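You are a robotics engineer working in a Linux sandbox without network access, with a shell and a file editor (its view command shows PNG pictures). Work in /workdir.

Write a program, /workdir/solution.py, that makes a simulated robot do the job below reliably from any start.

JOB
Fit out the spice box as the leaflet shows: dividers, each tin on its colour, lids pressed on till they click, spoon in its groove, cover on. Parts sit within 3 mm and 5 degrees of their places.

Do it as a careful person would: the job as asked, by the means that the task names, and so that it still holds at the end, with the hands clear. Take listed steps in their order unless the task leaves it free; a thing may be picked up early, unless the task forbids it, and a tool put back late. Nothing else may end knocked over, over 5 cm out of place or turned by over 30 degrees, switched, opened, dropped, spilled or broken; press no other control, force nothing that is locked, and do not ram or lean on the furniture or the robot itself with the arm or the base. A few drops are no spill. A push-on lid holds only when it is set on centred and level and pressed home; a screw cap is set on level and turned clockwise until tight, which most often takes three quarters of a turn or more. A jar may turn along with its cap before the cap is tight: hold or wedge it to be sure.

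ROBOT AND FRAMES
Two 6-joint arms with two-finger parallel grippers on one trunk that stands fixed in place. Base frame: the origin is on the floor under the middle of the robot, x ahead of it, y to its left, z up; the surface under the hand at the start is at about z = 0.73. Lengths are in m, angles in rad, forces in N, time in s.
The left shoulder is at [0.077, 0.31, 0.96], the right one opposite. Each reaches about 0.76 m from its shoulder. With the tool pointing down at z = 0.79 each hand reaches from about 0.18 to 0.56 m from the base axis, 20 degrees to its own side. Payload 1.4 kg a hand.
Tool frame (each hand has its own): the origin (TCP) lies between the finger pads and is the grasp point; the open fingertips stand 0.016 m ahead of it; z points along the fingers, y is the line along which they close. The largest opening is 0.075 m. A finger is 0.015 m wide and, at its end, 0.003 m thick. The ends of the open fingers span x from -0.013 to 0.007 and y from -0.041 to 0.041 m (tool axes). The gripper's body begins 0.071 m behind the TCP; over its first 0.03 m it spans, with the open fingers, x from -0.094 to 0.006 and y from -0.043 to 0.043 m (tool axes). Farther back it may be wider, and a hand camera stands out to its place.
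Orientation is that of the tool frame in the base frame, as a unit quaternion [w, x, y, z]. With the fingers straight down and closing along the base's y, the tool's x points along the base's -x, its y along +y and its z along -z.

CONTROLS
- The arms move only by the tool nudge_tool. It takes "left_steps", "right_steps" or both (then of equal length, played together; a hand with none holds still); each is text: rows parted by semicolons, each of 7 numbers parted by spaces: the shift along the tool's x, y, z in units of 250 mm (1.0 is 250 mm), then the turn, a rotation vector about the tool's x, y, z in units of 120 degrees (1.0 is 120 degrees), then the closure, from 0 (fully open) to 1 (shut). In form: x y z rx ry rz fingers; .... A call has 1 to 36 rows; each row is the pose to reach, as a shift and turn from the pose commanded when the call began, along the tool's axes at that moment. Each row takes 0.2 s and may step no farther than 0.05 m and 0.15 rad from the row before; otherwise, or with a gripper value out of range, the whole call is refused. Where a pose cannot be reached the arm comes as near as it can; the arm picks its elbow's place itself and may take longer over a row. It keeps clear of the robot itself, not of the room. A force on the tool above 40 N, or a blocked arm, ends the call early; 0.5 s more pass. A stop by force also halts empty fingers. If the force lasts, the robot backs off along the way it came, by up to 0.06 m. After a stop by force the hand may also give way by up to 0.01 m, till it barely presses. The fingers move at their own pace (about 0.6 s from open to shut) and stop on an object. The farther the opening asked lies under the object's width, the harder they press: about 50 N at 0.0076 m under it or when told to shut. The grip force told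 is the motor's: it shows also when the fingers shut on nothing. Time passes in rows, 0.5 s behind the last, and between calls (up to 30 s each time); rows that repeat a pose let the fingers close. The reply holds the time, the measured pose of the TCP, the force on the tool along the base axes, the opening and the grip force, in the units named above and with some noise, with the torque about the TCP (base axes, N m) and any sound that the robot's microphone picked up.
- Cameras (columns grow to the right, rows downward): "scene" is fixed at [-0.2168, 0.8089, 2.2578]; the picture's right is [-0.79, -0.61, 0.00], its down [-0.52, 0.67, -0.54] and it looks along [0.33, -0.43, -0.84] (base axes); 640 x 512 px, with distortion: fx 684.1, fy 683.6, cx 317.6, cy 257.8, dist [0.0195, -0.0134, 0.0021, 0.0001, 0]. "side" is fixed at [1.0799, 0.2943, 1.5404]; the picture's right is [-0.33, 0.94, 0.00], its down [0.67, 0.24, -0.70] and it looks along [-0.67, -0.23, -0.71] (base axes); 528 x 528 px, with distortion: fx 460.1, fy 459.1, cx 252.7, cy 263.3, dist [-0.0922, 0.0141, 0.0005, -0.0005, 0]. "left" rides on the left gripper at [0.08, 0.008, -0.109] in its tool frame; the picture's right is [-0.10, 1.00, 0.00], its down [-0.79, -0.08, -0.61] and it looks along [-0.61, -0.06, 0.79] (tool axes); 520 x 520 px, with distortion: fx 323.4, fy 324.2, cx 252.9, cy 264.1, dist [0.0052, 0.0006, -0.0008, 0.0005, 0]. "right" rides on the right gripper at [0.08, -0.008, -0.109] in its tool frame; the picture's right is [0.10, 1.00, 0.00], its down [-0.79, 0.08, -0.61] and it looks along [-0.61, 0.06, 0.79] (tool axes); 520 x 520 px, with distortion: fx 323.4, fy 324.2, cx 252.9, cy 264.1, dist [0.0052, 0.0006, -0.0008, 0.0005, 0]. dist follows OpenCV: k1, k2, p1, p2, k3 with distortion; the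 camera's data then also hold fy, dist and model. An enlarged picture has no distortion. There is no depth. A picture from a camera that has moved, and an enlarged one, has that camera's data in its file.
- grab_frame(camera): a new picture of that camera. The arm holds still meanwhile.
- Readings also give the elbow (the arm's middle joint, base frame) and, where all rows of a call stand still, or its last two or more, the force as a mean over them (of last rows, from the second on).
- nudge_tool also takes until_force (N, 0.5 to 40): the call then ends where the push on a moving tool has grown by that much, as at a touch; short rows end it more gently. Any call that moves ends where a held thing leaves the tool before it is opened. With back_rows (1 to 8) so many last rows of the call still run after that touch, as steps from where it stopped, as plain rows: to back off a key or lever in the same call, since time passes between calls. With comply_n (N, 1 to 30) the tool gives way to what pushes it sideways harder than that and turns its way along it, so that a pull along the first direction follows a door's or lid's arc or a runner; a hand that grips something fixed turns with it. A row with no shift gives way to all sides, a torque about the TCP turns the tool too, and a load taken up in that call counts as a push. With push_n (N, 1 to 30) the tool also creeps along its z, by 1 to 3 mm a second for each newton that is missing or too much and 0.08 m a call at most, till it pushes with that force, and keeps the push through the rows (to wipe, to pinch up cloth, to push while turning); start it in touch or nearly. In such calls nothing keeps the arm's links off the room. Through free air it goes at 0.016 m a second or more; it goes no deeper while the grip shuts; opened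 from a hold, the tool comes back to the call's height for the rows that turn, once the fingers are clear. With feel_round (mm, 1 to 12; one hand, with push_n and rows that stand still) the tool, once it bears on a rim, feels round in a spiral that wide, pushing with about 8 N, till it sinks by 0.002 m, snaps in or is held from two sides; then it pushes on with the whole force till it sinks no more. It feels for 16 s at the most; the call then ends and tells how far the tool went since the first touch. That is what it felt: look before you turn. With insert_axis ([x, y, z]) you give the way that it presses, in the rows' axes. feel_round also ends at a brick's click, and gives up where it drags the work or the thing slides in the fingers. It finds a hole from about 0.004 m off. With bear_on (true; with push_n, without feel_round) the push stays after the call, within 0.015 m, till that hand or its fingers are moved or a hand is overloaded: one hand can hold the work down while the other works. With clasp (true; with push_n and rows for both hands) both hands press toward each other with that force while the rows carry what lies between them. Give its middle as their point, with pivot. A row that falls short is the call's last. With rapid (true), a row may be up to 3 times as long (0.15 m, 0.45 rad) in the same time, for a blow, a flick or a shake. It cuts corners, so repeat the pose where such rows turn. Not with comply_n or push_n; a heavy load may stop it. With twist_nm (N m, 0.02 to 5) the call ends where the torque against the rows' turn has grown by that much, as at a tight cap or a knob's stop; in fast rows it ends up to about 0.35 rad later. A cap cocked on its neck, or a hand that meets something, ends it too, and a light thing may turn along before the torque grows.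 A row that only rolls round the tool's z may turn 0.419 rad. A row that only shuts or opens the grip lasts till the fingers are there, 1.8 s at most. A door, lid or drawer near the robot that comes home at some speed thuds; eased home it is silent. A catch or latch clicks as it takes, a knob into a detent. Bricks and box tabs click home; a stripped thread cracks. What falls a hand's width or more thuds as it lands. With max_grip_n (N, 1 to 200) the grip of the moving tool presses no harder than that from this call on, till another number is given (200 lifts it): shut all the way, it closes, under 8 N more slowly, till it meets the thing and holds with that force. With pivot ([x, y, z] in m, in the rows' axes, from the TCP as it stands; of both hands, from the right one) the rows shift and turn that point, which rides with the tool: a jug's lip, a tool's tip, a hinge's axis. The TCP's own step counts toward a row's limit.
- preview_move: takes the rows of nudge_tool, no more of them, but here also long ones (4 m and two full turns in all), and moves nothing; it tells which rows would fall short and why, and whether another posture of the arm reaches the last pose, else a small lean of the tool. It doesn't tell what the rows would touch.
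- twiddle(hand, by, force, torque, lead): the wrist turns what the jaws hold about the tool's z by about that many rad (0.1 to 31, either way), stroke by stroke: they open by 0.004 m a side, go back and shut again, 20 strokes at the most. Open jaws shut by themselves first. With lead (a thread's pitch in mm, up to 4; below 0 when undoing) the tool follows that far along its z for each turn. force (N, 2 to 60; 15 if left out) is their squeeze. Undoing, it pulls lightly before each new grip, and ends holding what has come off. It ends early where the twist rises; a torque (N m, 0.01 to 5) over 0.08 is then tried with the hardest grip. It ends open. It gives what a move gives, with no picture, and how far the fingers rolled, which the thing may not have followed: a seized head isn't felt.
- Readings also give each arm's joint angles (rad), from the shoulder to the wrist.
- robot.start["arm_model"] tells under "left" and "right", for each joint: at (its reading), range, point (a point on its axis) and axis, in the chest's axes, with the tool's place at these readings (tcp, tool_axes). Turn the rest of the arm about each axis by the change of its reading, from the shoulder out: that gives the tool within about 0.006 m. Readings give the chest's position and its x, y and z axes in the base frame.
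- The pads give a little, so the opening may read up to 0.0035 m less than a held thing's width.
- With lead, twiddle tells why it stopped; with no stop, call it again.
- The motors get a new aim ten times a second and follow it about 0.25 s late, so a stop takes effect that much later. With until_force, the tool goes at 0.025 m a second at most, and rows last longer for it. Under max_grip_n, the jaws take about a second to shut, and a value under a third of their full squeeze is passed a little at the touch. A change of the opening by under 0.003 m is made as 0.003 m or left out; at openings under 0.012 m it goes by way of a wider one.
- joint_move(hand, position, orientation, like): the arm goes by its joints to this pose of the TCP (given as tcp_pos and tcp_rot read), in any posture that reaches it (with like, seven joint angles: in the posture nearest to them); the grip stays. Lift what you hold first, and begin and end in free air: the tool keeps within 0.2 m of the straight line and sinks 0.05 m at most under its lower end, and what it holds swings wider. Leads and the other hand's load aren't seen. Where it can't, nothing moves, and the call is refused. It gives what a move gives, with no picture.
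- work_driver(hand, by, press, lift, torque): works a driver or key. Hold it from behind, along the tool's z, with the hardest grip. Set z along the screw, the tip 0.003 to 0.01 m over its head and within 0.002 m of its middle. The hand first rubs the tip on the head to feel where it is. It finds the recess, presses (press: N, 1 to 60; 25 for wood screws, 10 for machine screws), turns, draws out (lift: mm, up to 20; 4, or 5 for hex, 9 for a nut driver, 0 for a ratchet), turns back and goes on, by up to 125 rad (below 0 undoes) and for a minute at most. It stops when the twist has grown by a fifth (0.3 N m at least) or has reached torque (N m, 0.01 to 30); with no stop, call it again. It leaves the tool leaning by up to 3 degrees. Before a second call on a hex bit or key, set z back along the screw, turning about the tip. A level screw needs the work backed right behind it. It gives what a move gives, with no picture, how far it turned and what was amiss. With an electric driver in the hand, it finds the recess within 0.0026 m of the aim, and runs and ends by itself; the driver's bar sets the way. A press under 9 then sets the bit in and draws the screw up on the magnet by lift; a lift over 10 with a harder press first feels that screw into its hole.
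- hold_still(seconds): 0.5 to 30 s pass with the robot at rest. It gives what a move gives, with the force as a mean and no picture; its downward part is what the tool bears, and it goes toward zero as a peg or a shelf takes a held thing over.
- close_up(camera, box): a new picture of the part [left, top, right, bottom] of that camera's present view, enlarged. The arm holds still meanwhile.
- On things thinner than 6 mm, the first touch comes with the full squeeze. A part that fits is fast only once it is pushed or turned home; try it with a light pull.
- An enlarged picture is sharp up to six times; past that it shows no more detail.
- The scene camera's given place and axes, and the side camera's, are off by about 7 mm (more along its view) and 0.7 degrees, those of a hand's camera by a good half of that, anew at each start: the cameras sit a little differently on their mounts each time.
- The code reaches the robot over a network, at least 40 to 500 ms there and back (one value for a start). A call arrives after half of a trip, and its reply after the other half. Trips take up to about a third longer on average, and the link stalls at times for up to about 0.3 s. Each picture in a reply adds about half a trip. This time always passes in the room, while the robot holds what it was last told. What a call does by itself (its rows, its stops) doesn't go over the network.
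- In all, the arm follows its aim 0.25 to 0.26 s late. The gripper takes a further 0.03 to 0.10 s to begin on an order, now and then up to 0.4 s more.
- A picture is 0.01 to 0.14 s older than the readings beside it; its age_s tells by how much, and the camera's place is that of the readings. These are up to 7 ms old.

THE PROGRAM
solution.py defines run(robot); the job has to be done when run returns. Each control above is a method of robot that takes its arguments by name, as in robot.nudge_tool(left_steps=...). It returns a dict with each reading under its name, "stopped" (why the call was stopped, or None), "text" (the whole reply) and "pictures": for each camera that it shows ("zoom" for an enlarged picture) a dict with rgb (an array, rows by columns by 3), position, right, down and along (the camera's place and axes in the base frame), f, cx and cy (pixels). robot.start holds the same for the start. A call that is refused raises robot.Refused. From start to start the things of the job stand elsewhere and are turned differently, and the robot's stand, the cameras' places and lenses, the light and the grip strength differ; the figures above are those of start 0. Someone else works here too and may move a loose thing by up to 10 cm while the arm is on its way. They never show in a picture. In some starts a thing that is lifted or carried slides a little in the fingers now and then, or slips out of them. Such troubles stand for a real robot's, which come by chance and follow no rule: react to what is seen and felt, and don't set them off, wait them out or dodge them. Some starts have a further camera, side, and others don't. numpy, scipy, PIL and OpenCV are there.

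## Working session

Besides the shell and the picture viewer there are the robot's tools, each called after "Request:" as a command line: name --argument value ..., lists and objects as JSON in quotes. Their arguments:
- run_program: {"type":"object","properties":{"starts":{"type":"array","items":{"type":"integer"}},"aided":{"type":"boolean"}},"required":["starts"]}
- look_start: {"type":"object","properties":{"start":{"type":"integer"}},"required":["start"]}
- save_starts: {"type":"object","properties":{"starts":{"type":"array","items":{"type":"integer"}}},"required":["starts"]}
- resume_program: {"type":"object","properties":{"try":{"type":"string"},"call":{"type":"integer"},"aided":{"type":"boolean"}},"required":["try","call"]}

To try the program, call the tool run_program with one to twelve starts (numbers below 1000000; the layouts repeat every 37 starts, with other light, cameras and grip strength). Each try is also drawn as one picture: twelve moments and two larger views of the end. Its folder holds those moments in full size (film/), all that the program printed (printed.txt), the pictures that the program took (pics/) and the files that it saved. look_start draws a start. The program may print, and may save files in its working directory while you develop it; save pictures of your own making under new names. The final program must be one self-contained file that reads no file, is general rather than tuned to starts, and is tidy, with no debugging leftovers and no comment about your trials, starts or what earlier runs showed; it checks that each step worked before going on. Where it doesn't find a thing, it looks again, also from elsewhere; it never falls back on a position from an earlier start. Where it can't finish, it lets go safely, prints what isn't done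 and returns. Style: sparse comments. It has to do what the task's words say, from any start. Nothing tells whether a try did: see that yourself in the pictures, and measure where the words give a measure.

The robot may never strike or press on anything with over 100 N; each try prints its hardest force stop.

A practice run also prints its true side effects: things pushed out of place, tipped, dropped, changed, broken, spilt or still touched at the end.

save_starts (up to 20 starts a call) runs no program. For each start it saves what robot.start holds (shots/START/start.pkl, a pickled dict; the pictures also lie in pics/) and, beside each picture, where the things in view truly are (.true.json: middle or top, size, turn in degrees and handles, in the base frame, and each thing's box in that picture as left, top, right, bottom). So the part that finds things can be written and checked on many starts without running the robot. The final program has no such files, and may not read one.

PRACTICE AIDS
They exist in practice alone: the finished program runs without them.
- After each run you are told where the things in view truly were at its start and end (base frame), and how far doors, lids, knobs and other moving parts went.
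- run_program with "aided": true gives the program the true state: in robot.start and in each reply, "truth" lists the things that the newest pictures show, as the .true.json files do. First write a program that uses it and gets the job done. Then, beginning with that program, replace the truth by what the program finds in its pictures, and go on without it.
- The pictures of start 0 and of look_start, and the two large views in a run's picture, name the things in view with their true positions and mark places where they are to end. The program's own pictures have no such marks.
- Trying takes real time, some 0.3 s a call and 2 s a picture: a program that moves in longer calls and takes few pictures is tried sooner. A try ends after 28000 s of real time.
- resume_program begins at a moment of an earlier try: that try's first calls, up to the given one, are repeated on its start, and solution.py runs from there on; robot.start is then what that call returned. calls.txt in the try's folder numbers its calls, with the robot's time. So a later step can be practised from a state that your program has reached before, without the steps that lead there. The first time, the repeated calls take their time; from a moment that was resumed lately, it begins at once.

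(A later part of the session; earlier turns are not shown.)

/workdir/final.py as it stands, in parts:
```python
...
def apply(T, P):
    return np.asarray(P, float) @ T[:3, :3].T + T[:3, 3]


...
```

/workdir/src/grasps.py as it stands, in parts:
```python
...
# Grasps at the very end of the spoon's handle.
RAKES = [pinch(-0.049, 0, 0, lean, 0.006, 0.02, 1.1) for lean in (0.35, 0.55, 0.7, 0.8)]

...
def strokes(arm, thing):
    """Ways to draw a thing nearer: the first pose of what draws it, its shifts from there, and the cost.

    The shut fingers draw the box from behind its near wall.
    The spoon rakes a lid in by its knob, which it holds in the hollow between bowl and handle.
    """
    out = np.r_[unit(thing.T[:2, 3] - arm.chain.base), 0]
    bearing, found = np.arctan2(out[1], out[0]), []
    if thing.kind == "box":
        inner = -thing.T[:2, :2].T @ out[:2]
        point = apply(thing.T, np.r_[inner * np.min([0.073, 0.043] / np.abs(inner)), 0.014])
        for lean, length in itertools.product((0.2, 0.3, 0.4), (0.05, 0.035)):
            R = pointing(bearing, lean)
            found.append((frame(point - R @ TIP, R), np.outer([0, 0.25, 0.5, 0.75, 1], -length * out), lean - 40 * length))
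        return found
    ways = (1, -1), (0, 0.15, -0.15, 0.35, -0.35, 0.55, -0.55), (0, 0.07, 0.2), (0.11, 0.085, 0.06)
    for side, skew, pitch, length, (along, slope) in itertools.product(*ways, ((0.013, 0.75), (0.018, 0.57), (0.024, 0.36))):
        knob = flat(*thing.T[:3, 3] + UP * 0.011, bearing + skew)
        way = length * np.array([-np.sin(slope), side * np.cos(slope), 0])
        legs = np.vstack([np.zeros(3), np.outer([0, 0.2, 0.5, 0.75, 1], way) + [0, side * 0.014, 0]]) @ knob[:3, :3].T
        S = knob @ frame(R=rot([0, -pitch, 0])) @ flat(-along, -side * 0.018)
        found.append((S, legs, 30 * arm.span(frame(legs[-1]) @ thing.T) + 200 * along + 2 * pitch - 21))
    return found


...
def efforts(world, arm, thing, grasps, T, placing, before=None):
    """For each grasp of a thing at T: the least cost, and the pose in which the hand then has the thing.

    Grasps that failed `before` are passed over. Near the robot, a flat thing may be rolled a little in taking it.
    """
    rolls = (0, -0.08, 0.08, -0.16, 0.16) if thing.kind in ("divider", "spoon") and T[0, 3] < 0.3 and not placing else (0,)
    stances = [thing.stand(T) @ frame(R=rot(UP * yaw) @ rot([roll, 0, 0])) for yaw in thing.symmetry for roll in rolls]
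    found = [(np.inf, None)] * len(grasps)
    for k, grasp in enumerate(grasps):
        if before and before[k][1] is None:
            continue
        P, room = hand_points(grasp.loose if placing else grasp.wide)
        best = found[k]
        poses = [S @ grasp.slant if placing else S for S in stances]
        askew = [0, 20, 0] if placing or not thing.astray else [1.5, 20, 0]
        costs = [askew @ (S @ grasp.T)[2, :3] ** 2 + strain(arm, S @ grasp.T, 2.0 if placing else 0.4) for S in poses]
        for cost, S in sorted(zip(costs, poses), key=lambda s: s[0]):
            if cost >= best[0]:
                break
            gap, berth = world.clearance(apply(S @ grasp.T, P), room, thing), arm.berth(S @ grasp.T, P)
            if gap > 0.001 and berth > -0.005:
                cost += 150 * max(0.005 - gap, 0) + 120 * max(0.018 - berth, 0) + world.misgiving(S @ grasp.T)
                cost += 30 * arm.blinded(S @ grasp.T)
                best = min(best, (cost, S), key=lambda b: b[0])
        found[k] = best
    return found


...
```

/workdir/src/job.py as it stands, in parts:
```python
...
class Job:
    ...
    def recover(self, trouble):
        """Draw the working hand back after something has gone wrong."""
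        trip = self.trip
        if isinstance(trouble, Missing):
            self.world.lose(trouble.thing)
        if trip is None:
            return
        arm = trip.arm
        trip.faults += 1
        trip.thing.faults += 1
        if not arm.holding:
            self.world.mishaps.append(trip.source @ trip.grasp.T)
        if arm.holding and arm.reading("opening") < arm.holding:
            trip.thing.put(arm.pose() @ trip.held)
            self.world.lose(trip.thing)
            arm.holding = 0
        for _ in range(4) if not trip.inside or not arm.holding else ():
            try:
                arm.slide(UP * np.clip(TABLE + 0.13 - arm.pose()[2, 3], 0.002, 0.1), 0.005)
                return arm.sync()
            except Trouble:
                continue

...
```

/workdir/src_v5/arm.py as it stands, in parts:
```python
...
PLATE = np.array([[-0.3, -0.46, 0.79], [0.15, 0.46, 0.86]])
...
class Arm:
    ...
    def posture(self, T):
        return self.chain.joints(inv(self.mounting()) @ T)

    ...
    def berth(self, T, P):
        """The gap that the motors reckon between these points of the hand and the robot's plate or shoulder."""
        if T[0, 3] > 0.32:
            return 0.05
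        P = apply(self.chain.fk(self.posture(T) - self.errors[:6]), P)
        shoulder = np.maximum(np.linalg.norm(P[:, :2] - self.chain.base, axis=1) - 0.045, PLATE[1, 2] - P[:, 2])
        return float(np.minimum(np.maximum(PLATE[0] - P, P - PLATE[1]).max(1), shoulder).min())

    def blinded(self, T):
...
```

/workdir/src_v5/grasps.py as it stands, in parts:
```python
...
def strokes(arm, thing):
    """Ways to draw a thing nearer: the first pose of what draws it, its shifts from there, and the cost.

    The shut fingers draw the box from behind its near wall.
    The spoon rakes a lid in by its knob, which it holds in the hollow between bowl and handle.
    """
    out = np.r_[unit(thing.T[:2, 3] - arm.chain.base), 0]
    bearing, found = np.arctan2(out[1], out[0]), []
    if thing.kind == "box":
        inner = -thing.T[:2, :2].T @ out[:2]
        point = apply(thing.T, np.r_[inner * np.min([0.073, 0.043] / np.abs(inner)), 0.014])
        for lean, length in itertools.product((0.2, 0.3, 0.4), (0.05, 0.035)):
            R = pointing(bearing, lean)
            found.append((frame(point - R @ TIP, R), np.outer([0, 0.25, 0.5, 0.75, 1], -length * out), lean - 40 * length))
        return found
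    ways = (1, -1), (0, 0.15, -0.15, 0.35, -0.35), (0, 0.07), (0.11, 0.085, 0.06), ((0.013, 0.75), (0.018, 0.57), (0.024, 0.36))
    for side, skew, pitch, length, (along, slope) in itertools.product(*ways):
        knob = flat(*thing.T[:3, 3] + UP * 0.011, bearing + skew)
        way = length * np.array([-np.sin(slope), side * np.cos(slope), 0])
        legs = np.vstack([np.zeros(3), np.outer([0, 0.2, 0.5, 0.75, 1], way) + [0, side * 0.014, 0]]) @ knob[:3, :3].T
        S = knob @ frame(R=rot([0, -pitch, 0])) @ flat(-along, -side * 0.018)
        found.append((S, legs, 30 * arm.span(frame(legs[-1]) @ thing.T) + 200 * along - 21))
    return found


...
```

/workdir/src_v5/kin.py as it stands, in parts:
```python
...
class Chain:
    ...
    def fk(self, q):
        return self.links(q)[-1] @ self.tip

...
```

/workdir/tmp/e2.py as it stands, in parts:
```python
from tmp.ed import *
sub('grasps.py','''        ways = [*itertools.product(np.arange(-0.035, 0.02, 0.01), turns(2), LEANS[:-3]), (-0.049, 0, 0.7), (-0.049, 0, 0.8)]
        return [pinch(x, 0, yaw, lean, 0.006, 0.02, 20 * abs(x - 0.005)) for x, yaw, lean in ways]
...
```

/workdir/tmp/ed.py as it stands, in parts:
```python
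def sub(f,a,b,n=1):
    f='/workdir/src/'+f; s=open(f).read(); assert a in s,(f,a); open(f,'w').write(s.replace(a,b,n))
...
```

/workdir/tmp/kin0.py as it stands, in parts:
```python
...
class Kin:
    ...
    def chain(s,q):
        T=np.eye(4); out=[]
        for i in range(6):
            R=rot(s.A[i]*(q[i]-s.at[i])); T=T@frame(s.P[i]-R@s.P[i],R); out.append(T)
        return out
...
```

```bash
cd /workdir && cat src/things.py src/main.py && cat pipeline.py && cat tmp/ed.py
```

```text
from hunt import *  #dev

RESTING = [0.02, 0.02, 0.002, 0.004, 0.004, 0.3]
FALLEN = [0.01, 0.01, 0.01, 0.15, 0.15, 0.15]


def turns(count, period=2 * np.pi):
    return np.arange(count) * period / count


# For each kind of thing that is not round: the turns at which to seek its pattern, and the poses that look alike in it.
SWEEPS = {"box": (turns(60), [np.eye(4)]),
          "rack": (turns(24, np.pi), [flat(0, y, 0, yaw) for y in (0, 0.034, -0.034) for yaw in turns(2)]),
          "spoon": (turns(90), [flat(0, 0, 0, yaw) for yaw in turns(2)]),
          "cover": (turns(24, np.pi), [flat(0, 0, 0, yaw) for yaw in turns(2, np.pi)])}
INSET = {"box": 0.02, "rack": 0.02, "cover": 0.02, "spoon": 0.0025}


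class Thing:
    """Something on the table, with its pose T while that is known, and its seat in the box if it has one.

    It is astray while it lies tipped or on top of something.
    """

    def __init__(self, kind, shape, pattern=None, radius=0.024, symmetry=24, seat=None, name=None, skin=None):
        self.kind, self.name, self.shape, self.pattern, self.skin = kind, name or kind, shape, pattern, skin
        self.radius, self.symmetry, self.seat = radius, turns(symmetry), seat
        self.T = self.last = self.tin = None
        self.done = self.fast = self.astray = False
        self.tries, self.faults, self.riders = 0, 0, {}

    def put(self, T):
        self.T = T
        for rider, seat in self.riders.items():
            rider.put(None if T is None else T @ seat)

    def stand(self, T):
        """T without the tilt that the thing would not keep in a grip."""
        return T if self.astray and self.kind in ("tin", "lid", "cover") else upright(T, self.kind == "spoon")

    def carry(self, rider, T):
        self.riders[rider] = inv(self.T) @ T
        rider.put(T)

    def load(self):
        """This thing and all that it carries."""
        return [self] + [t for rider in self.riders for t in rider.load()]

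    def turned_round(self, T):
        """The pose with the ends of a tin swapped, and its label where it was."""
        return T @ frame([0, 0, 0.0385], rot([np.pi, 0, 0]))

    def outline(self, T):
        """The shape to fit at the pose T."""
        if self.kind == "tin" and T[2, 2] < 0.9:
            return tin_shape(self.colour, True)

        def parts(thing, T):
            return [(thing.shape, T)] + [p for rider, seat in thing.riders.items() for p in parts(rider, T @ seat)]
        return Group(parts(self, np.eye(4)))


class World:
    """The things, where they stand, and the room that they leave."""

    def __init__(self):
        self.box = Thing("box", box_shape(), FRAME_PATTERN, 0.1, 1)
        self.rack = Thing("rack", rack_shape(), RACK_PATTERN, 0.055, 1)
        self.leaflet = Thing("leaflet", leaflet_shape(), LEAFLET_PATTERN, 0.2, 1)
        self.dividers = [Thing("divider", divider_shape(0.09, (-0.03, 0.03)), None, 0.09, 2, flat(0, 0), "long divider")]
        self.dividers += [Thing("divider", divider_shape(0.06), None, 0.06, 2, flat(x, 0, 0, np.pi / 2), "short divider")
                          for x in (0.03, -0.03)]
        self.tins = [Thing("tin", tin_shape(colour), tin_pattern(colour), seat=flat(*at), name=f"{colour} tin",
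                           skin=tin_skin(colour))
                     for colour, at in SPOTS.items()]
        for tin, colour in zip(self.tins, SPOTS):
            tin.colour = colour
        self.lids = [Thing("lid", lid_shape(), LID_PATTERN, skin=LID_SKIN) for _ in SPOTS]
        self.spoon = Thing("spoon", spoon_shape(), SPOON_PATTERN, 0.054, 1, flat(0, -0.079, 0.02), skin=SPOON_SKIN)
        self.cover = Thing("cover", cover_shape(), COVER_PATTERN, 0.13, 2, flat(0, -0.0182, 0.02), skin=COVER_SKIN)
        self.rack.riders = {d: flat(0, y, 0.006) for d, y in zip(self.dividers, (0.034, 0, -0.034))}
        self.parts = [*self.dividers, *self.tins, *self.lids, self.spoon, self.cover]
        self.things = [self.box, self.leaflet, self.rack, *self.parts]
        self.wall, self.mishaps = AREA[2], []

    def todo(self):
        return [t for t in self.parts if not t.done]

    def filled(self):
        """The world as it will be with the lidded tins in the box."""
        later = copy.copy(self)
        later.things = [self.box, self.leaflet, self.cover, *map(copy.copy, self.tins)]
        for tin in later.things[3:]:
            tin.T = self.box.T @ tin.seat @ flat(0, 0, 0.016)
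        return later

    def take(self, thing):
        for t in self.things:
            t.riders.pop(thing, None)
        thing.put(None)
        thing.astray = False

    def lose(self, thing):
        if thing.T is not None:
            thing.last = thing.T
        self.take(thing)

    def stow(self, thing, T):
        """Note that a thing stands at T in the box; a lid that is fast has taken its tin along."""
        if thing.fast:
            self.box.carry(thing.tin, T @ flat(0, 0, -NECK))
        (thing.tin or self.box).carry(thing, T)

    def offset(self, thing):
        return inv(self.box.T @ thing.seat) @ thing.T

    def placed(self, thing):
        """Whether a thing stands near enough to its seat; slots and the rim centre what is down in them."""
        X = self.offset(thing)
        turned = len(thing.symmetry) < 3 and abs(wrap(yaw_of(X), 2 * np.pi / len(thing.symmetry))) > 0.065
        near = 0.004 if thing.kind in ("divider", "cover") else min(0.0019 + 0.0001 * thing.tries, 0.0025)
        return not turned and np.hypot(*X[:2, 3]) < near

    def misgiving(self, T):
        """What speaks against a pose of the tool that is like one at which something went wrong."""
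        cost = 0.0
        for bad in self.mishaps:
            X = inv(bad) @ T
            tips = (np.sum(X[:3, 3] ** 2) + 0.02 ** 2 * (1 - X[1, 1] ** 2)) / 0.013 ** 2
            cost += 0.5 * np.exp(-tips) * (1 + np.exp(-(3 - np.trace(X[:3, :3])) / 0.2 ** 2))
        return cost

    def others(self, *these):
        return [t for t in self.things if t.T is not None and t not in these]

    def scene(self, *without):
        return [(t.shape, t.T) for t in self.others(self.leaflet, *without)]

    def around(self, thing, T):
        """Shapes and poses of what may hide a thing at T."""
        return [(t.shape, t.T) for t in self.others(self.leaflet, thing.tin, *thing.load())
                if np.linalg.norm(t.T[:2, 3] - T[:2, 3]) < t.radius + thing.radius + 0.1]

    def distance(self, P, things):
        gap = np.full(len(P), 1.0)
        for t in things:
            near = np.linalg.norm(P[:, :2] - t.T[:2, 3], axis=1) < 1.5 * t.radius + 0.09
            if near.any():
                gap[near] = np.minimum(gap[near], t.shape.distance(apply(inv(t.T), P[near])))
        return gap

    def clearance(self, P, room, *ignored):
        """The least gap between points, less the room that each wants, and anything around."""
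        fixed = np.minimum(P[:, 1] - self.wall - 0.01, P[:, 2] - TABLE + 0.006)
        return float(np.min(np.minimum(fixed, self.distance(P, self.others(*ignored))) - room))

    def headroom(self, T):
        """The gap between a hand at T, with what it may hold, and the leaflet or the wall."""
        P = apply(T, np.vstack([hand_points(0.075)[0][::3], lattice((-0.025,) * 3, (0.025, 0.025, 0.04), 0.03)]))
        leaflet = [] if self.leaflet.T is None else [self.leaflet]
        return float(min(self.distance(P, leaflet).min(), P[:, 1].min() - self.wall))

    def best_views(self, thing, T, views, count):
        def worth(view):
            P = apply(T, thing.shape.rows[::4, 0])
            seen = view.clear(view.project(P)) & (apply(inv(view.T), P)[:, 2] > 0.03)
            return seen.mean() ** 2 * unit(view.T[:3, 3] - T[:3, 3])[2] / np.linalg.norm(view.T[:3, 3] - T[:3, 3])
        return [v for v in sorted(views, key=worth, reverse=True)[:count] if worth(v) > 0.05]

    def fit(self, thing, T, view, within=0.012, turn=0.08):
        """Fit a thing that stands on the table to one view."""
        sigma = np.array(FALLEN if thing.astray else RESTING)
        if len(thing.symmetry) > 2:
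            sigma[5], turn = 0.001, 0
        if thing is self.spoon and within > 0.015:
            sigma[2:5] = 0.005, 0.1, 0.15
        return Fit([view], thing.outline(T), T, sigma, self.around(thing, T), [within, within, within / 2 * thing.astray, 0, 0, turn])

    def locate(self, thing, plan):
        """Find a thing in the plan's views; returns how sure that is, or 0 where it is not found."""
        solid = self.others(thing, self.spoon, *self.dividers)

        def taken(xy):
            P = np.column_stack([xy, np.full(len(xy), TABLE + 0.005)])
            return (self.distance(P, solid) < INSET.get(thing.kind, 0.012)) | (xy[:, 1] < self.wall)

        yaws, doubts = SWEEPS.get(thing.kind, ([0.0], [np.eye(4)]))
        sure, places = 0.0, plan.seek(thing.pattern, yaws, 3, taken=taken)
        for score, x, y, yaw in places:
            for doubt in doubts if score > max(0.42, 0.8 * places[0][0]) else ():
                T = flat(x, y, TABLE + FLOOR * (thing is self.box), yaw) @ doubt
                fits = [self.fit(thing, T, view, 0.018, 0.12) for view in self.best_views(thing, T, plan.views, 2)]
                fits = [f for f in fits if f.count > 12]
                if fits and score * np.mean([f.support for f in fits]) > sure:
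                    sure, best = score * np.mean([f.support for f in fits]), max(fits, key=lambda f: f.support * f.count ** 0.5)
        thing.sure = sure  #dev
        if sure < 0.2:
            return 0.0
        again = self.fit(thing, thing.stand(best.T), best.traces[0].view, 0.018, 0.04)
        thing.put(thing.stand(max(best, again, key=lambda f: f.support).T))
        return sure

    def guesses(self, thing, views, centre):
        """Poses near this point in which a thing may have come to rest, each with a score."""
        others, found = self.others(thing), [] if thing.T is None else [(0.7, thing.T)]
        if thing.last is not None and thing.last[2, 3] < TABLE + 0.06:
            found += [(0.7, thing.last), (0.7, flat(*thing.last[:2, 3], TABLE + FLOOR, yaw_of(thing.last)))]
        if thing.skin:
            places = lattice(np.r_[centre[:2] - 0.15, TABLE + 0.005], np.r_[centre[:2] + 0.15, TABLE + 0.125], 0.008)
            alike = [apply(t.T, t.shape.rows[:, 0]) for t in others if t.kind in ("tin", "lid")]
            if thing.kind == "tin":
                found.append((0.7, self.box.T @ thing.seat))
                alike.append(apply(self.box.T @ thing.seat, np.insert(disc(0.023, 0.004), 2, 0, 1)))
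            found += Hunt(thing.skin, views, alike).seek(places[self.distance(places, others) > 0.001])
        return found

    def hunt(self, thing, views, centre):
        """Find a thing that may have fallen near this point; returns how sure that is, or 0 where it is not found."""
        others, thing.astray = self.others(thing), True
        sigma = np.r_[FALLEN[:5], FALLEN[5] if len(thing.symmetry) < 3 else 0.001]

        def tried(score, T):
            scene, shape = self.around(thing, T), thing.outline(T)
            for search in ([0.004, 0.004, 0.006, 0.1, 0.1, 0], [0.002, 0.002, 0.002, 0.05, 0.05, 0]):
                T = Fit(views, shape, T, sigma, scene, search, (0.004, 0.003, 0.002)).T
            fits = [Fit([view], shape, T, sigma / 5, scene) for view in views]
            P = apply(T, thing.shape.rows[:, 0])
            gaps = np.minimum(self.distance(P, others), P[:, 2] - TABLE)
            rests = P[:, 2].min() > TABLE - 0.009 and gaps.min() < 0.016 and self.distance(P.mean(0)[None], others) > -0.004
            worth = score * sum(f.count for f in fits) / (sum(f.sought for f in fits) + 20) * bool(rests)
            self.tried.append((score, worth, gaps.min(), T, fits))  #dev
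            return worth, score, T

        found = [tried(*guess) for guess in self.guesses(thing, views, centre)]
        sure, score, T = max(found, key=lambda f: f[0], default=(0, 0, None))
        if sure and thing.kind == "tin" and T[2, 2] < 0.5:
            sure, score, T = max((sure, score, T), tried(score, thing.turned_round(T)), key=lambda f: f[0])
        if sure < (0.22 if thing.kind in ("tin", "divider") else 0.4):
            thing.astray = False
            return 0.0
        thing.astray = T[2, 2] < np.cos(0.08) or T[2, 3] > TABLE + 0.006 or not thing.skin
        thing.put(T if thing.astray else flat(*T[:2, 3], TABLE, yaw_of(T)))
        return sure

    def review(self, thing, views):
        """Place anew what a thing may have struck as it fell."""
        for t in self.others(thing, self.box, self.leaflet, *self.box.load(), *self.dividers):
            if np.linalg.norm(t.T[:2, 3] - thing.T[:2, 3]) < 0.1 + t.radius + thing.radius:
                fits = [self.fit(t, t.T, view, 0.018) for view in self.best_views(t, t.T, views, 2)]
                fit = max(fits, key=lambda f: f.count, default=None)
                if fit and fit.count > 30 and fit.support > 0.55:
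                    t.put(t.stand(fit.T))

    def find_room(self, views):
        """Find the leaflet, and the wall where the table ends on the right."""
        plan = Plan(views, (*AREA[:1], 0.95, -0.7, 0.6), 0.008, 0.25)
        _, x, y, yaw = plan.seek(LEAFLET_PATTERN, np.linspace(-0.6, 0.6, 31))[0]
        self.leaflet.put(flat(x, y, TABLE, yaw))
        rows = (plan.xy[:, 0, 0] > 0.3) & (plan.xy[:, 0, 0] < 0.7)
        wood = np.percentile(plan.layer("table", 0.0)[rows], 70, axis=0) > 0.5
        self.wall = plan.xy[0, np.argmax(wood), 1]
from job import *  #dev


def run(robot):
    job = Job(robot)
    try:
        job.survey()
        job.work()
    except Exception as trouble:
        print(f"Stopped: {trouble}.")
    finally:
        job.leave()
    left = [thing.name for thing in job.world.todo()]
    print("Not done: " + ", ".join(left) + "." if left else "The spice box is fitted out and covered.")
import sys; sys.path.insert(0,'/workdir')
from devkit import *
from job import *
@harness
def run(R):
    J=begin(R)
    try: J.work()
    except Trouble as t: print('STOPPED',t)
    J.leave()
    print('left:',[t.name for t in J.world.todo()])
def sub(f,a,b,n=1):
    f='/workdir/src/'+f; s=open(f).read(); assert a in s,(f,a); open(f,'w').write(s.replace(a,b,n))
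def between(f,a,b,new):
    f='/workdir/src/'+f; s=open(f).read(); i=s.index(a); j=s.index(b,i) if b else len(s); open(f,'w').write(s[:i]+new+s[j:])
```

```bash
cd /workdir && cat src/shapes.py && cat build.py devkit.py
```

```text
from fit import *  #dev
from tones import *  #dev

TABLE = 0.73
FLOOR = 0.01
NECK = 0.035
SPOTS = {"red": (0.06, 0.03), "yellow": (0.0, 0.03), "green": (-0.06, 0.03),
         "blue": (0.06, -0.03), "black": (0.0, -0.03), "purple": (-0.06, -0.03)}
FINGER = np.array([[6.3, 23.5, -52.4], [5.5, 7.7, -12.4], [5.4, 2.9, 15.2], [4.4, 0.5, 15.7],
                   [-6.1, 0.5, 15.7], [-18.9, 0.45, 1.25], [-54, 2.7, -38.6]]) / 1000


def finger_shape(opening):
    s = Shape()
    for side in (1, -1):
        V = ((FINGER + [0, opening / 2, 0]) * [1, side, 1])[::side]
        for a, b in zip(V, V[1:]):
            s.line(a, b, [1, 0, 0], [1, 0, 0], crease=LIGHTER, step=0.0012 if max(a[2], b[2]) > 0.01 else 0.003)
    return s


def gripper_parts(opening):
    """Convex sets of points, in the tool's frame, that hold the fingers and the gripper's body."""
    parts = [np.array([[x, y, z] for x in (-0.09, 0.006) for y in (-0.05, 0.05) for z in (-0.069, -0.11)])]
    for side in (1, -1):
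        V = np.vstack([FINGER, [[0.007, 0.002, -0.07], [0.007, 0.025, -0.07], [-0.07, 0.025, -0.07],
                                [-0.07, 0.002, -0.07], [0.0055, 0, -0.0124], [-0.031, 0, -0.0124]]])
        V = (V + [0, opening / 2, 0]) * [1, side, 1]
        parts += [V[V[:, 2] > -0.013], V[V[:, 2] < -0.012]]
    return parts


@functools.cache
def hand_points(opening):
    """Points on the hand in the tool's frame, and how much room each one wants."""
    z = np.r_[15.7, 13:-12:-3, -16:-71:-9] / 1000
    back = np.interp(-z, -FINGER[4:, 2], FINGER[4:, 0])
    thick = np.interp(-z, -FINGER[2::-1, 2], FINGER[2::-1, 1])
    finger = np.array([[0.0055 + (b - 0.0055) * s, opening / 2 + t * k, h]
                       for h, b, t in zip(z, back, thick) for s in np.linspace(0, 1, 5) for k in (0, 1)])
    body = np.vstack([lattice((-0.094, -0.045, -0.2), (0.006, 0.045, -0.071), 0.022),
                      lattice((0.03, -0.03, -0.15), (0.1, 0.03, -0.1), 0.022)])
    finger = np.vstack([finger, lattice((-0.08, opening / 2, -0.08), (0, opening / 2 + 0.022, -0.065), 0.022)])
    P = np.vstack([finger, finger * [1, -1, 1], body])
    return P, np.clip(-0.1 * P[:, 2], 0, 0.01)


def lattice(low, high, step):
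    axes = [np.linspace(a, b, int((b - a) / step + 1.5)) for a, b in zip(low, high)]
    return np.stack(np.meshgrid(*axes), -1).reshape(-1, len(axes))


def oblong(x0, x1, y0, y1):
    return np.array([[x0, y0], [x1, y0], [x1, y1], [x0, y1]])


def contrast(inside, outside):
    """The direction of the change in log colour from one material to another."""
    a, b, light = np.subtract(MATERIALS[outside][:3], MATERIALS[inside][:3])
    return unit([light + a, light, light + b])


def box_shape():
    """The box, from the middle of its six spots on its floor."""
    s = Shape()
    s.trust = 3
    for colour, at in SPOTS.items():
        s.ring(0.0228, 0, crease=contrast(colour, "table"), face="paint", at=at, n=28)
    s.trust = 1
    s.outline(oblong(-0.0878, 0.0878, -0.0578, 0.0578), 0, crease=-LIGHTER, face="paint")
    s.trust = 0.3
    s.outline(oblong(-0.0877, 0.0877, -0.0578, 0.0578), 0.028, rim=LIGHTER, crease=LIGHTER, face="mouth")
    s.outline(oblong(-0.0621, 0.0621, -0.0943, -0.064), 0.028, rim=ANY, crease=LIGHTER, face="mouth")
    lip, shoulder = oblong(-0.0932, 0.0932, -0.0998, 0.0632), oblong(-0.0994, 0.0994, -0.106, 0.0694)
    s.outline(lip, 0.0278, crease=-LIGHTER)
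    s.trust = 0.6
    s.outline(lip, 0.0278, rim=LIGHTER, face="above slope")
    s.outline(shoulder, 0.02, rim=LIGHTER, crease=-LIGHTER, face="below slope")
    s.corners(shoulder, -FLOOR, 0.019, LIGHTER)
    s.trust = 0.1
    s.outline(shoulder, -FLOOR, rim=LIGHTER, face="foot")
    for x0, x1, y0, y1, z in [(-93, -88, -99.5, 63, 27.5), (88, 93, -99.5, 63, 27.5),
                              (-93, 93, 58, 63, 27.5), (-93, 93, -64, -58, 27.5),
                              (-93, 93, -99.5, -94.5, 27.5), (-99, -93, -106, 69, 20),
                              (93, 99, -106, 69, 20), (-99, 99, 63, 69, 20),
                              (-99, 99, -106, -94.5, 20), (-99, 99, -106, 69, 0)]:
        s.block(np.array([x0, y0, -10]) / 1000, np.array([x1, y1, z]) / 1000)
    return s


def tin_shape(colour, whole=False):
    """A tin; `whole` adds the edges that tell its ends apart when it lies on its side."""
    s = Shape()
    label = LIGHTER if colour == "black" else contrast(colour, "table")
    s.ring(0.02367, 0.0075, crease=label, face="band", n=36)
    s.ring(0.02367, 0.031, crease=-label, face="band", n=36)
    s.ring(0.021, 0.0416, crease=LIGHTER, rim=-LIGHTER, face="mouth")
    s.ring(0.0227, 0.0416, rim=-LIGHTER, crease=-LIGHTER)
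    if whole:
        s.ring(0.0235, 0, rim=ANY, crease=ANY, face="foot", n=36)
        s.ring(0.0233, 0.0347, crease=ANY, face="band", n=36)
        s.walls.append((0.0237, 0.009, 0.03, label))
    s.drums += [(0.022, 0, 0.0417), (0.0234, 0, 0.0345)]
    return s


def lid_shape():
    s = Shape()
    s.ring(0.02505, 0.00835, rim=WARMER, crease=-LIGHTER, n=80)
    s.ring(0.00705, 0.0233, rim=LIGHTER, n=24)
    s.walls.append((0.00715, 0.018, 0.023, LIGHTER))
    s.drums += [(0.0056, 0.008, 0.017), (0.007, 0.017, 0.023), (0.0245, 0, 0.0082)]
    return s


def divider_shape(half, notches=()):
    """A divider, from the middle of its lower edge; without notches on top it has one below."""
    s, foot = Shape(), oblong(-half, half, -0.0024, 0.0024)
    ends = [-half, *(x + dx for x in notches for dx in (-0.003, 0.003)), half]
    for x0, x1 in zip(ends[::2], ends[1::2]):
        s.outline(oblong(x0 + 0.0002, x1 - 0.0002, -0.0024, 0.0024), 0.0258, rim=ANY, crease=-LIGHTER, step=0.0015)
    s.outline(foot, 0.0002, rim=ANY, face="foot", step=0.003)
    s.corners(foot, 0.001, 0.025, ANY)
    low = 0.014 if notches else 0.001
    for x, side in itertools.product(ends[1:-1] or (-0.003, 0.003), (1, -1)):
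        s.line((x, side * 0.0024, low), (x, side * 0.0024, low + 0.011), (0, side, 0), (0, side, 0), crease=ANY, step=0.0015)
    s.block((-half + 0.0005, -0.0021, 0.0005), (half - 0.0005, 0.0021, 0.0255))
    return s


def rack_shape():
    s = Shape()
    s.outline(oblong(-0.054, 0.054, -0.0475, 0.0475), 0.006, rim=contrast("brown", "table"))
    for x0, x1 in ((-0.0475, -0.0365), (0.0365, 0.0475)):
        for y0, y1 in ((-0.0475, -0.0375), (-0.0305, -0.0035), (0.0035, 0.0305), (0.0375, 0.0475)):
            s.outline(oblong(x0, x1, y0, y1), 0.016, crease=-LIGHTER, rim=ANY)
            s.block((x0 + 0.001, y0 + 0.001, 0), (x1 - 0.001, y1 - 0.001, 0.015))
    s.block((-0.053, -0.0465, 0), (0.053, 0.0465, 0.005))
    return s


def spoon_shape():
    """The spoon, from the middle of its length, with its bowl toward +x."""
    s = Shape()
    handle = [[0.023, 0.00237, 0.0034], [-0.0538, 0.00424, 0.0025], [-0.0538, -0.00424, 0.0025], [0.023, -0.00237, 0.0034]]
    for a, b, step in zip(handle, handle[1:], (0.002, 0.0006, 0.002)):
        s.line(a, b, crease=WARMER, step=step)
    a = np.linspace(-2.8, 2.8, 36)
    s.add(np.column_stack([0.0383 + 0.0152 * np.cos(a), 0.01055 * np.sin(a), 0.0062 + 0 * a]),
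          unit(np.column_stack([-0.0152 * np.sin(a), 0.01055 * np.cos(a), 0 * a])), UP, UP, SKIP, WARMER)
    s.block((-0.054, -0.004, 0), (0.023, 0.004, 0.002))
    s.block((0.025, -0.009, 0), (0.052, 0.009, 0.003))
    return s


def cover_shape():
    s = Shape()
    foot, gold = oblong(-0.0992, 0.0992, -0.0875, 0.0875), contrast("brass", "brown")
    s.outline(foot, 0, rim=LIGHTER, face="foot")
    s.corners(foot, 0, 0.049, LIGHTER)
    s.outline(oblong(-0.0988, 0.0988, -0.0871, 0.0871), 0.05, rim=LIGHTER)
    s.outline(oblong(-0.0877, 0.0877, -0.076, 0.076), 0.05, crease=gold, face="paint")
    s.outline(oblong(-0.0855, 0.0855, -0.0738, 0.0738), 0.05, crease=-gold, face="paint")
    s.ring(0.0141, 0.0517, crease=gold, face="paint", n=24)
    s.ring(0.0098, 0.0746, rim=ANY, n=24)
    s.drums += [(0.007, 0.05, 0.066), (0.0108, 0.066, 0.0725)]
    s.block((-0.099, -0.087, 0), (0.099, 0.087, 0.0495))
    return s


def leaflet_shape():
    """The leaning leaflet and its stand as steps, from the middle of its lower edge."""
    s = Shape()
    for z in np.arange(0, 0.26, 0.02):
        s.block((0.577 * z, -0.215, 0), (0.25, 0.215, z + 0.02))
    return s
import re
HEAD='''"""Fit out the spice box: dividers, tins, lids, spoon and cover.

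Things are found by their colours and then placed exactly by fitting their edges in the hand cameras' pictures.
One hand carries each part while the other one's camera watches it go into the box.
"""
'''
PARTS=[('core','Geometry and pictures'),('kin','Kinematics'),('fit','Fitting shapes to pictures'),('tones','Colours'),('shapes','Shapes'),
 ('find','Seeking things'),('hunt','Seeking things that have fallen'),('things','The things on the table'),('arm','Moving an arm'),('calib','Calibration'),('plan0','Poses to look from'),('grasps','Grasps'),('job','The job'),('main',None)]
out=HEAD
for k,(name,title) in enumerate(PARTS):
    lines=[l for l in open(f'/workdir/src/{name}.py').read().split('\n') if not l.rstrip().endswith('#dev')]
    text='\n'.join(lines).strip('\n')+'\n'
    if k==0:
        i=text.index('\nUP ='); out+=text[:i]+f'\n# {title}\n'+text[i:]
    else:
        out+='\n\n'+(f'# {title}\n\n' if title else '')+text
out=re.sub(r'\n{4,}','\n\n\n',out)
assert '#dev' not in out and 'note(' not in out and 'self.said' not in out
compile(out,'solution.py','exec'); open('/workdir/final.py','w').write(out); print(out.count('\n'),'lines; longest',max(map(len,out.split('\n'))))
import sys; sys.path.insert(0,'/workdir'); sys.path.insert(0,'/workdir/src')
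import pickle, time
class Rec:
    """logs every call"""
    def __init__(s,robot):
        s._r=robot; s.base=0; s.start=robot.start; s.Refused=robot.Refused
        s.log=[('start',{},{k:v for k,v in robot.start.items() if k!='pictures'},0)]; s.t0=time.time()
    def __getattr__(s,name):
        def f(**k):
            r=getattr(s._r,name)(**k)
            s.log.append((name,k,{a:b for a,b in r.items() if a!='pictures'},time.time()-s.t0)); return r
        return f
    def count(s): return len(s.log)-1+s.base
    def save(s): pickle.dump(s.log,open('log.pkl','wb'))
import os, glob, traceback, numpy as np
np.set_printoptions(precision=1,suppress=True,linewidth=170)
def key(r): return '_'.join('%.4f'%v for v in [r['t']/100,*r['left_tcp_pos'],*r['right_tcp_pos']])
def checkpoint(job,name):
    """pickle the job with the number of calls made so far"""
    R=job.link.robot
    if R.log[-1][0] in('grab_frame','close_up'): job.link.call('hold_still',seconds=.5)
    job.debug=None; job.world.tried=[]
    if job.trip is not None: job.trip.views=None
    job.__dict__.pop('after',None)
    for a in job.arms:
        if a.lens is not None: a.lens=__import__('copy').copy(a.lens); a.lens.rgb=a.lens.img=a.lens.tones=a.lens.blocked=None
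    job.link.robot=None; last=job.link.last; job.link.last={k:v for k,v in last.items() if k not in('pictures','truth')}
    n=len(R.log)-1+R.base; os.makedirs('/workdir/ck',exist_ok=True)
    pickle.dump((job,n,name),open(f'/workdir/ck/{key(last)}.pkl','wb')); job.link.robot=R; job.link.last=last
    print(f'{name}@{n}',end=' ',flush=True)
def restore(R):
    if R.start['t']==0: return None
    vec=lambda k:np.array(k.split('_'),float); me=vec(key(R.start))
    f=min(glob.glob('/workdir/ck/*.pkl'),key=lambda f:np.linalg.norm(vec(os.path.basename(f)[:-4])-me)); print('restored, off by %.4f'%np.linalg.norm(vec(os.path.basename(f)[:-4])-me))
    job,R.base,name=pickle.load(open(f,'rb')); job.link.robot=R; job.link.last=R.start; job.stage=name; return job
def mm(d): return ' '.join(f'{v:.1f}' for v in np.r_[np.asarray(d[:3])*1e3,np.degrees(d[3:])])
def harness(f):
    def run(robot):
        R=Rec(robot)
        try: f(R)
        except Exception: print('\n'.join(traceback.format_exc().splitlines()[-7:]))
        finally: R.save()
    return run
def refresh(J):
    """take shapes, grasps and the like from the current code"""
    import job
    class S: start=J.start0; Refused=Exception
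    N=job.Job(S())
    for a,b in zip(J.world.things,N.world.things):
        for k,v in b.__dict__.items():
            if k not in('T','done','riders','last','tin','fast','tries') and not (a.kind=='lid' and k in('seat','name')) or k not in a.__dict__: a.__dict__[k]=v
    for a,b in [(J,N),(J.link,N.link),(J.world,N.world),*zip(J.arms,N.arms)]:
        for k,v in b.__dict__.items(): a.__dict__.setdefault(k,v)
    for a in J.arms:
        if a.lens is None: a.look()
def begin(R):
    import job
    J=restore(R)
    if J is None:
        J=job.Job(R); J.start0={k:v for k,v in R.start.items() if k not in('pictures','truth')}; J.survey(); checkpoint(J,'S')
    else: refresh(J)
    job.Job.after=lambda s,t: t.done and checkpoint(s,t.kind[0]+str(s.world.parts.index(t)))
    return J

def note(*words): print(*words,file=open('notes.txt','a'))
def snap(job,fits):
    import cv2
    from core import apply
    ims={}
    for f in fits:
        k=0
        for t in getattr(f,'traces',[]):
            im=ims.setdefault(id(t.view),np.ascontiguousarray((255*(t.view.img[:,:,::-1]/255)**.75).astype(np.uint8)))
            g=f.good[k:k+len(t.P)] if f.count else np.zeros(len(t.P),bool); k+=len(t.P)
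            uv=t.view.project(apply(f.T,t.P)) if f is fits[-1] else t.uv
            for (u,v),ok in zip(np.rint(uv).astype(int),g):
                if 0<=v<im.shape[0] and 0<=u<im.shape[1]: im[v,u]=((0,255,0) if ok else (255,0,255)) if f is fits[-1] else ((255,255,0) if ok else (0,0,255))
    if ims: cv2.imwrite('d%04d.png'%job.link.robot.count(),np.hstack([cv2.resize(i,(520,520)) for i in ims.values()]))
def which(R):
    d=[np.linalg.norm(np.r_[R.start['left_tcp_pos'],R.start['right_tcp_pos']]-v) for v in np.load('/workdir/tmp/homes.npy')]
    return int(np.argmin(d))
```

```bash
cd /workdir && cp -r src src_v6 && cat > tmp/e1.py <<'EOF'
import sys; sys.path.insert(0,'/workdir/tmp')
from ed import *
sub('arm.py','''        if T[0, 3] > 0.32:
            return 0.05
        P = apply(self.chain.fk(self.posture(T) - self.errors[:6]), P)
        shoulder = np.maximum(np.linalg.norm(P[:, :2] - self.chain.base, axis=1) - 0.045, PLATE[1, 2] - P[:, 2])
        return float(np.minimum(np.maximum(PLATE[0] - P, P - PLATE[1]).max(1), shoulder).min())
''','''        if T[0, 3] > 0.39:
            return 0.05
        P = apply(self.chain.fk(self.posture(T) - self.errors[:6]), P)
        shoulder = np.maximum(np.linalg.norm(P[:, :2] - self.chain.base, axis=1) - 0.045, PLATE[1, 2] - P[:, 2])
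        plate = np.maximum((P - PLATE[1]).max(1), (PLATE[0] - P)[:, 1])
        return float(np.minimum(plate, shoulder).min())
''')
sub('arm.py','''"""The gap that the motors reckon between these points of the hand and the robot's plate or shoulder."""''',
 '''"""The gap that the motors reckon between these points of the hand, on its way down, and the robot itself."""''')
sub('grasps.py','if gap > 0.001 and berth > -0.005:','if gap > 0.001 and berth > (0.006 if placing else -0.005):')
sub('grasps.py','for lean in (0.35, 0.55, 0.7, 0.8)]','for lean in (0.7, 0.8)]')
sub('grasps.py','(0, 0.07, 0.2), (0.11','(0, 0.07), (0.11')
sub('job.py','''        if not arm.holding:
            self.world.mishaps.append(trip.source @ trip.grasp.T)
''','''        if not arm.holding:
            self.world.mishaps.append(trip.source @ trip.grasp.T)
        elif not trip.final or trip.shed:
            self.world.mishaps += [trip.target @ trip.grasp.T] * 3
''')
EOF
cat tmp/r3.py; cat tmp/plan37.py; cat src/plan0.py; grep -n "def pointing" -A8 src/*.py
```

```text
from tmp.plan37 import *
import grasps as G
rng=np.random.default_rng(0)
for s in map(int,sys.argv[1:]):
    J=build(s); W=J.world
    for t in W.dividers+W.tins: W.take(t); W.stow(t,W.box.T@t.seat); t.done=True
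    L=[l for l in W.lids if l.T is not None]
    print(s,'box',W.box.T[:2,3]*1e3,np.degrees(yaw_of(W.box.T)),[(np.round(l.T[:2,3]*1e3),round(min(a.span(l.T) for a in J.arms),3)) for l in L])
    L.sort(key=lambda l:min(a.span(l.T) for a in J.arms))
    for l in L:
        if min(a.span(l.T) for a in J.arms)>.675:
          T0=l.T
          for k in range(4):
            l.put(flat(*rng.uniform(-.008,.008,2)*(k>0))@T0); out=[]
            t0=time.time()
            for a in J.arms:
              for g in RAKES:
                c,T,legs=best_stroke(W,a,l,g.T)
                if T is not None: out.append('%s l%.2f c%.2f+%.1f b%.2f len%.0f p%.2f'%(a.name[0],g.lean,c,g.cost,a.chain.bend(a.posture(T)),np.linalg.norm(legs[-1])*1e3,(T@inv(g.T))[2,0]))
            print('  r %.3f'%min(a.span(l.T) for a in J.arms),'direct %.1f'%min(c+g.cost for e in J.efforts(l,l.T,False) for (c,_),g in zip(e,l.grasps)),out,'%.1fs'%(time.time()-t0))
        W.take(l)
from tmp.ck import *
import json
def truth(s):
    T={}
    for f in glob.glob(f'/workdir/shots/{s}/pics/*.true.json'):
        d=json.load(open(f))
        for t in (d if isinstance(d,list) else d['things']): T[(t['name'],tuple(t['centre']))]=t
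    return list(T.values())
NAMES=dict(cinnamon='red',ginger='yellow',cardamom='green',fennel='blue',pepper='black',cloves='purple')
def build(s):
    class S: start=pickle.load(open(f'/workdir/shots/{s}/start.pkl','rb')); Refused=Exception
    J=Job(S()); W=J.world; k=0; ds=[]
    for t in truth(s):
        n,c,y=t['name'],t['centre'],np.radians(t['yaw'])
        if n=='spice box': W.box.put(flat(*c[:2],TABLE+FLOOR,y)@flat(0,.01825))
        elif n=='long divider': L=flat(*c[:2],TABLE,y)
        elif n=='short divider': ds.append(c)
        elif n=='tin lid' and k<6: W.lids[k].put(flat(*c[:2],TABLE)); k+=1
        elif n.endswith(' tin'): [x for x in W.tins if x.colour==NAMES[n.split()[0]]][0].put(flat(*c[:2],TABLE))
        elif 'spoon' in n: W.spoon.put(flat(*c[:2],c[2]-.003,y))
        elif 'cover' in n: W.cover.put(flat(*c[:2],TABLE,y))
    for p in pickle.load(open('/workdir/tmp/lids37.pkl','rb')).get(s,[]):
        if k<6: W.lids[k].put(flat(*p,TABLE)); k+=1
    if apply(inv(L),ds[0])[1]>0: L=L@flat(0,0,0,np.pi)
    W.rack.put(L@flat(0,-.034)); W.wall=-.46
    xy=lattice((.2,-.45),(.8,.55),.004); J.clutter=xy[(W.distance(np.c_[xy,np.full(len(xy),TABLE+.004)],W.others(*W.tins,*W.lids))<.006)]
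    return J
def go(s):
    t0=time.time()
    J=build(s); W=J.world; out=[]
    for k in range(30):
        if k==9: J.pair_lids()
        todo=[t for t in W.todo() if t.T is not None]
        if not todo: break
        t=todo[0]; t.tries+=1; t.done=True
        for leg in range(6):
            try: tr=J.plan(t)
            except Trouble: [x.put(x.last) for x in (t,W.spoon) if x.T is None]; out.append(t.name[:3]+':XXX %.2f,%.2f'%tuple(t.T[:2,3])); t.done=t.tries>1 or t.kind!='lid'; W.parts[9:15]=sorted(W.parts[9:15],key=lambda l:l is t); break
            a=tr.arm; b=[a.chain.bend(a.posture(T@tr.grasp.T)) for T in(tr.source,tr.target)]
            be=a.berth(tr.source@tr.grasp.T,hand_points(tr.grasp.wide)[0]); roll=np.arcsin(tr.source[2,1])
            if tr.thing is t and tr.cost>3.5 or be<.008 or tr.thing is t and b[1]<.65: out.append('%s:%s%s c%.1f l%.0f b%.2f/%.2f'%(t.name[:3],a.name[0].upper(),'f' if tr.final else 'r',tr.cost,np.degrees(tr.grasp.lean),*b)+(' be%.0f'%(be*1e3))*bool(be<.02)+(' ro%.2f'%roll)*bool(abs(roll)>.01))
            if tr.thing is not t:
                out.append('spoon:%s%s c%.1f l%.0f x%.0f'%(a.name[0].upper(),'rake' if tr.errand else 'r',tr.cost,np.degrees(tr.grasp.lean),apply(tr.grasp.T,[0,0,.0105])[0]*1e3))
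                if tr.errand:
                    c,T,legs=best_stroke(W,a,t,tr.grasp.T); r=a.span(t.T); t.put(frame(legs[-1]-.012*unit(legs[-1]))@t.T); out.append('r %.3f->%.3f bend %.2f'%(r,a.span(t.T),a.chain.bend(a.posture(T))))
                else: tr.thing.put(tr.target)
                continue
            W.take(t)
            if tr.final: W.stow(t,W.box.T@tr.seat); break
            t.put(tr.target)
    print(s,'%.0fs'%(time.time()-t0),' | '.join(out),flush=True)
if __name__=='__main__':
    for s in sys.argv[1:]: go(int(s))
from arm import *  #dev

SURVEY = {"left": [(0.3, 0.1, 0.2), (0.3, 0.1, -0.15), (-0.4, -0.3, -0.15), (-0.4, -0.3, 0.3), (-0.9, -0.8, 0.1)],
          "right": [(0.2, -0.25, 0.3), (0.2, -0.1, -0.15), (0.8, 0.5, -0.15), (0.8, 0.3, 0.3), (0.8, 0.8, 0.25)]}
PARK = {"left": (0.27, 0.43, 1.0), "right": (0.29, -0.31, 1.0)}
WATCH = {"left": [(0.29, 0.47, 1.05), (0.21, 0.3, 1.05)], "right": [(0.28, -0.28, 1.05), (0.49, -0.26, 1.01)]}
SEARCH = [(0.33, 0.42), (0.52, 0.42), (0.3, 0.15), (0.5, 0.15), (0.3, -0.08), (0.55, -0.08), (0.3, -0.3), (0.58, -0.3)]


def survey_pose(arm, bearing, yaw, lean):
    r = 0.29 + 0.2 * lean
    return frame(np.r_[arm.chain.base + r * np.array([np.cos(bearing), np.sin(bearing)]), 0.97], pointing(yaw, lean))


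def park_pose(arm):
    return frame(PARK[arm.name], pointing(0, 0.1))


def watch_pose(arm, eye, point):
    way = point - eye
    R = pointing(np.arctan2(way[1], way[0]), np.arctan2(np.hypot(*way[:2]), -way[2]) - 0.32)
    return frame(eye - R @ arm.mount[:3, 3], R)


def gazing(arm, point, R, distance, row=130):
    """The tool's pose with these axes from which its camera has the point in the given row."""
    ray = R @ arm.mount[:3, :3] @ unit([0, (row - 264) / 324, 1])
    return frame(point - distance * ray - R @ arm.mount[:3, 3], R)


def calibration_poses(arm, centre, count):
    """Poses that see the box and together tell the most about the arm's errors."""
    rng = np.random.default_rng(0)
    bearing = np.arctan2(*(centre[:2] - arm.chain.base)[::-1])
    poses = []
    for yaw, lean, side, distance in rng.uniform([-1.7, -0.25, -0.5, 0.25], [1.7, 0.55, 0.5, 0.36], (1500, 4)):
        T = gazing(arm, centre, pointing(bearing + yaw, lean) @ rot([side, 0, 0]), distance)
        steep = (T @ arm.mount)[2, 3] - centre[2] > 0.72 * distance
        if steep and T[2, 3] > TABLE + 0.14 and 0.27 < T[0, 3] < centre[0] + 0.02 and arm.reaches(T, 0.12):
            poses.append(T)
    rows = [arm.sensitivity(T)[1] * ERROR_SPREAD / np.repeat([0.0007, 0.002], 3)[:, None] for T in poses[:120]]
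    info, chosen = np.eye(len(ERROR_SPREAD)), []
    for _ in range(count):
        best = int(np.argmax([np.linalg.slogdet(info + J.T @ J)[1] for J in rows]))
        J = rows.pop(best)
        info += J.T @ J
        chosen.append(poses.pop(best))
    return sorted(chosen, key=lambda T: arm.chain.joints(T)[5])
src/kin.py:10:def pointing(yaw, lean=0.0):
src/kin.py-11-    """Tool axes with the camera looking toward yaw and the fingers leaning that way."""
src/kin.py-12-    return rot(UP * yaw) @ rot([0, -lean, 0]) @ DOWN
src/kin.py-13-
src/kin.py-14-
src/kin.py-15-class Chain:
src/kin.py-16-    """One arm's kinematics as its motors know them."""
src/kin.py-17-
src/kin.py-18-    def __init__(self, start, name):
```

```bash
cd /workdir && grep -E "inside|TROUBLE|SHORT|find|rake|draw" runs/047_start60/notes.txt | cut -c1-170 | head -60; echo; grep -E "inside|TROUBLE|SHORT|find|rake|draw" runs/047_start50/notes.txt | cut -c1-170 | head -50
```

```text
TROUBLE the blue tin is not where it was c 239
 find blue tin 0 2 0.70 0.59 False c 245
lid of the green tin left inside cost 0.48 lean 15 bend 1.15 1.15 t 948.9 call 429
lid of the green tin left inside cost 0.49 lean 15 bend 1.14 1.14 t 1212.9 call 559
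TROUBLE the lid of the black tin is not where it was c 640
 find lid of the black tin 0 2 0.45 0.59 True c 646
lid of the black tin left inside cost 0.44 lean 15 bend 1.03 1.03 t 1408.9 call 646
spoon right rake cost 8.71 lean 32 bend 1.75 0.00 t 1499.9 call 684
 draw lid of the purple tin right cost inf r 0.728 None
TROUBLE the lid of the purple tin cannot be drawn nearer c 696
spoon right rake cost 8.57 lean 32 bend 1.52 0.00 t 1554.0 call 701
 draw lid of the purple tin right cost inf r 0.728 None
TROUBLE the lid of the purple tin cannot be drawn nearer c 714
spoon right rake cost 8.57 lean 32 bend 1.52 0.00 t 1600.6 call 719
 draw lid of the purple tin right cost inf r 0.728 None
TROUBLE the lid of the purple tin cannot be drawn nearer c 731
spoon right rake cost 8.57 lean 32 bend 1.52 0.00 t 1646.0 call 736
 draw lid of the purple tin right cost 5.78 r 0.728 [ -55.2 -108.8    0. ]
SHORT t: 1677.7
TROUBLE the right hand has lost its hold c 751
 find spoon 0 2 0.89 0.86 False c 757
spoon right rake cost 8.58 lean 32 bend 1.53 0.00 t 1690.5 call 757
TROUBLE the spoon is not where it was c 770
 find spoon 0 2 0.93 0.90 False c 775
spoon right rake cost 9.21 lean 40 bend 1.68 0.00 t 1735.3 call 775
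 draw lid of the purple tin right cost 4.27 r 0.728 [ -55.2 -108.8    0. ]
SHORT t: 1803.7
TROUBLE stopped in row 19 (right hand): the force on the tool passed its limit at 63 N (the readings are from after the stop) (hand on the robot's body); the commanded po
SHORT t: 1809.3
TROUBLE stopped in row 4 (right hand): the force on the tool passed its limit at 73 N (the readings are from after the stop) (hand on the robot's body); the commanded pos
SHORT t: 1814.9
TROUBLE the right arm does not get to its place c 810
SHORT t: 1820.1
TROUBLE stopped in row 4 (right hand): the force on the tool passed its limit at 63 N (the readings are from after the stop) (hand on the robot's body); the commanded pos
SHORT t: 1825.7
TROUBLE stopped in row 4 (right hand): the force on the tool passed its limit at 63 N (the readings are from after the stop) (hand on the robot's body); the commanded pos
SHORT t: 1831.8
TROUBLE stopped in row 4 (right hand): the force on the tool passed its limit at 64 N (the readings are from after the stop) (hand on the robot's body); the commanded pos
SHORT t: 1837.4
TROUBLE the right arm does not get to its place c 822
SHORT t: 1842.8
TROUBLE stopped in row 4 (right hand): the force on the tool passed its limit at 61 N (the readings are from after the stop) (hand on the robot's body); the commanded pos
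SHORT t: 1848.6
TROUBLE stopped in row 4 (right hand): the force on the tool passed its limit at 66 N (the readings are from after the stop) (hand on the robot's body); the commanded pos
SHORT t: 1854.1
SHORT t: 1856.3
 find lid of the purple tin 0 2 0.90 0.63 False c 839

SHORT t: 291.9
TROUBLE the left hand has lost its hold c 148
 find red tin 0 2 0.61 0.46 False c 156
SHORT t: 635.4
TROUBLE the left hand has lost its hold c 333
 find purple tin 0 2 0.70 0.58 False c 341
lid of the yellow tin left inside cost 0.42 lean 10 bend 1.04 1.04 t 941.2 call 503
TROUBLE the lid of the blue tin is not where it was c 548
 find lid of the blue tin 0 2 0.97 0.91 False c 553
lid of the blue tin left inside cost 0.19 lean 0 bend 1.20 1.20 t 1104.7 call 599
lid of the red tin left inside cost 0.19 lean 5 bend 1.32 1.32 t 1239.5 call 682
spoon right rake cost 14.24 lean 46 bend 2.47 0.00 t 1307.5 call 719
 draw lid of the purple tin right cost 7.11 r 0.746 [   0.4 -123.2    0. ]
 find lid of the purple tin 0 2 0.83 0.61 False c 755
spoon right rake cost 7.49 lean 40 bend 1.88 0.00 t 1388.7 call 755
 draw lid of the purple tin right cost 3.28 r 0.718 [-75.2  94.3   0. ]
 find lid of the purple tin 0 2 0.82 0.62 False c 790
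spoon right rake cost 5.69 lean 32 bend 1.72 0.00 t 1465.9 call 790
 draw lid of the purple tin right cost 3.66 r 0.713 [ -48.2 -110.6    0. ]
 find lid of the purple tin 0 2 0.86 0.63 False c 826
spoon right rake cost 2.84 lean 32 bend 1.73 0.00 t 1544.9 call 826
 draw lid of the purple tin right cost 1.10 r 0.679 [ -58.9 -105.3    0. ]
 find lid of the purple tin 0 2 0.88 0.63 False c 861
spoon right rake cost 3.03 lean 32 bend 1.75 0.00 t 1622.9 call 861
 draw lid of the purple tin right cost 0.44 r 0.682 [-91.6 -78.5   0. ]
 find lid of the purple tin 0 2 0.86 0.63 False c 896
lid of the green tin left inside cost 1.01 lean 25 bend 1.10 1.10 t 1865.4 call 987
```

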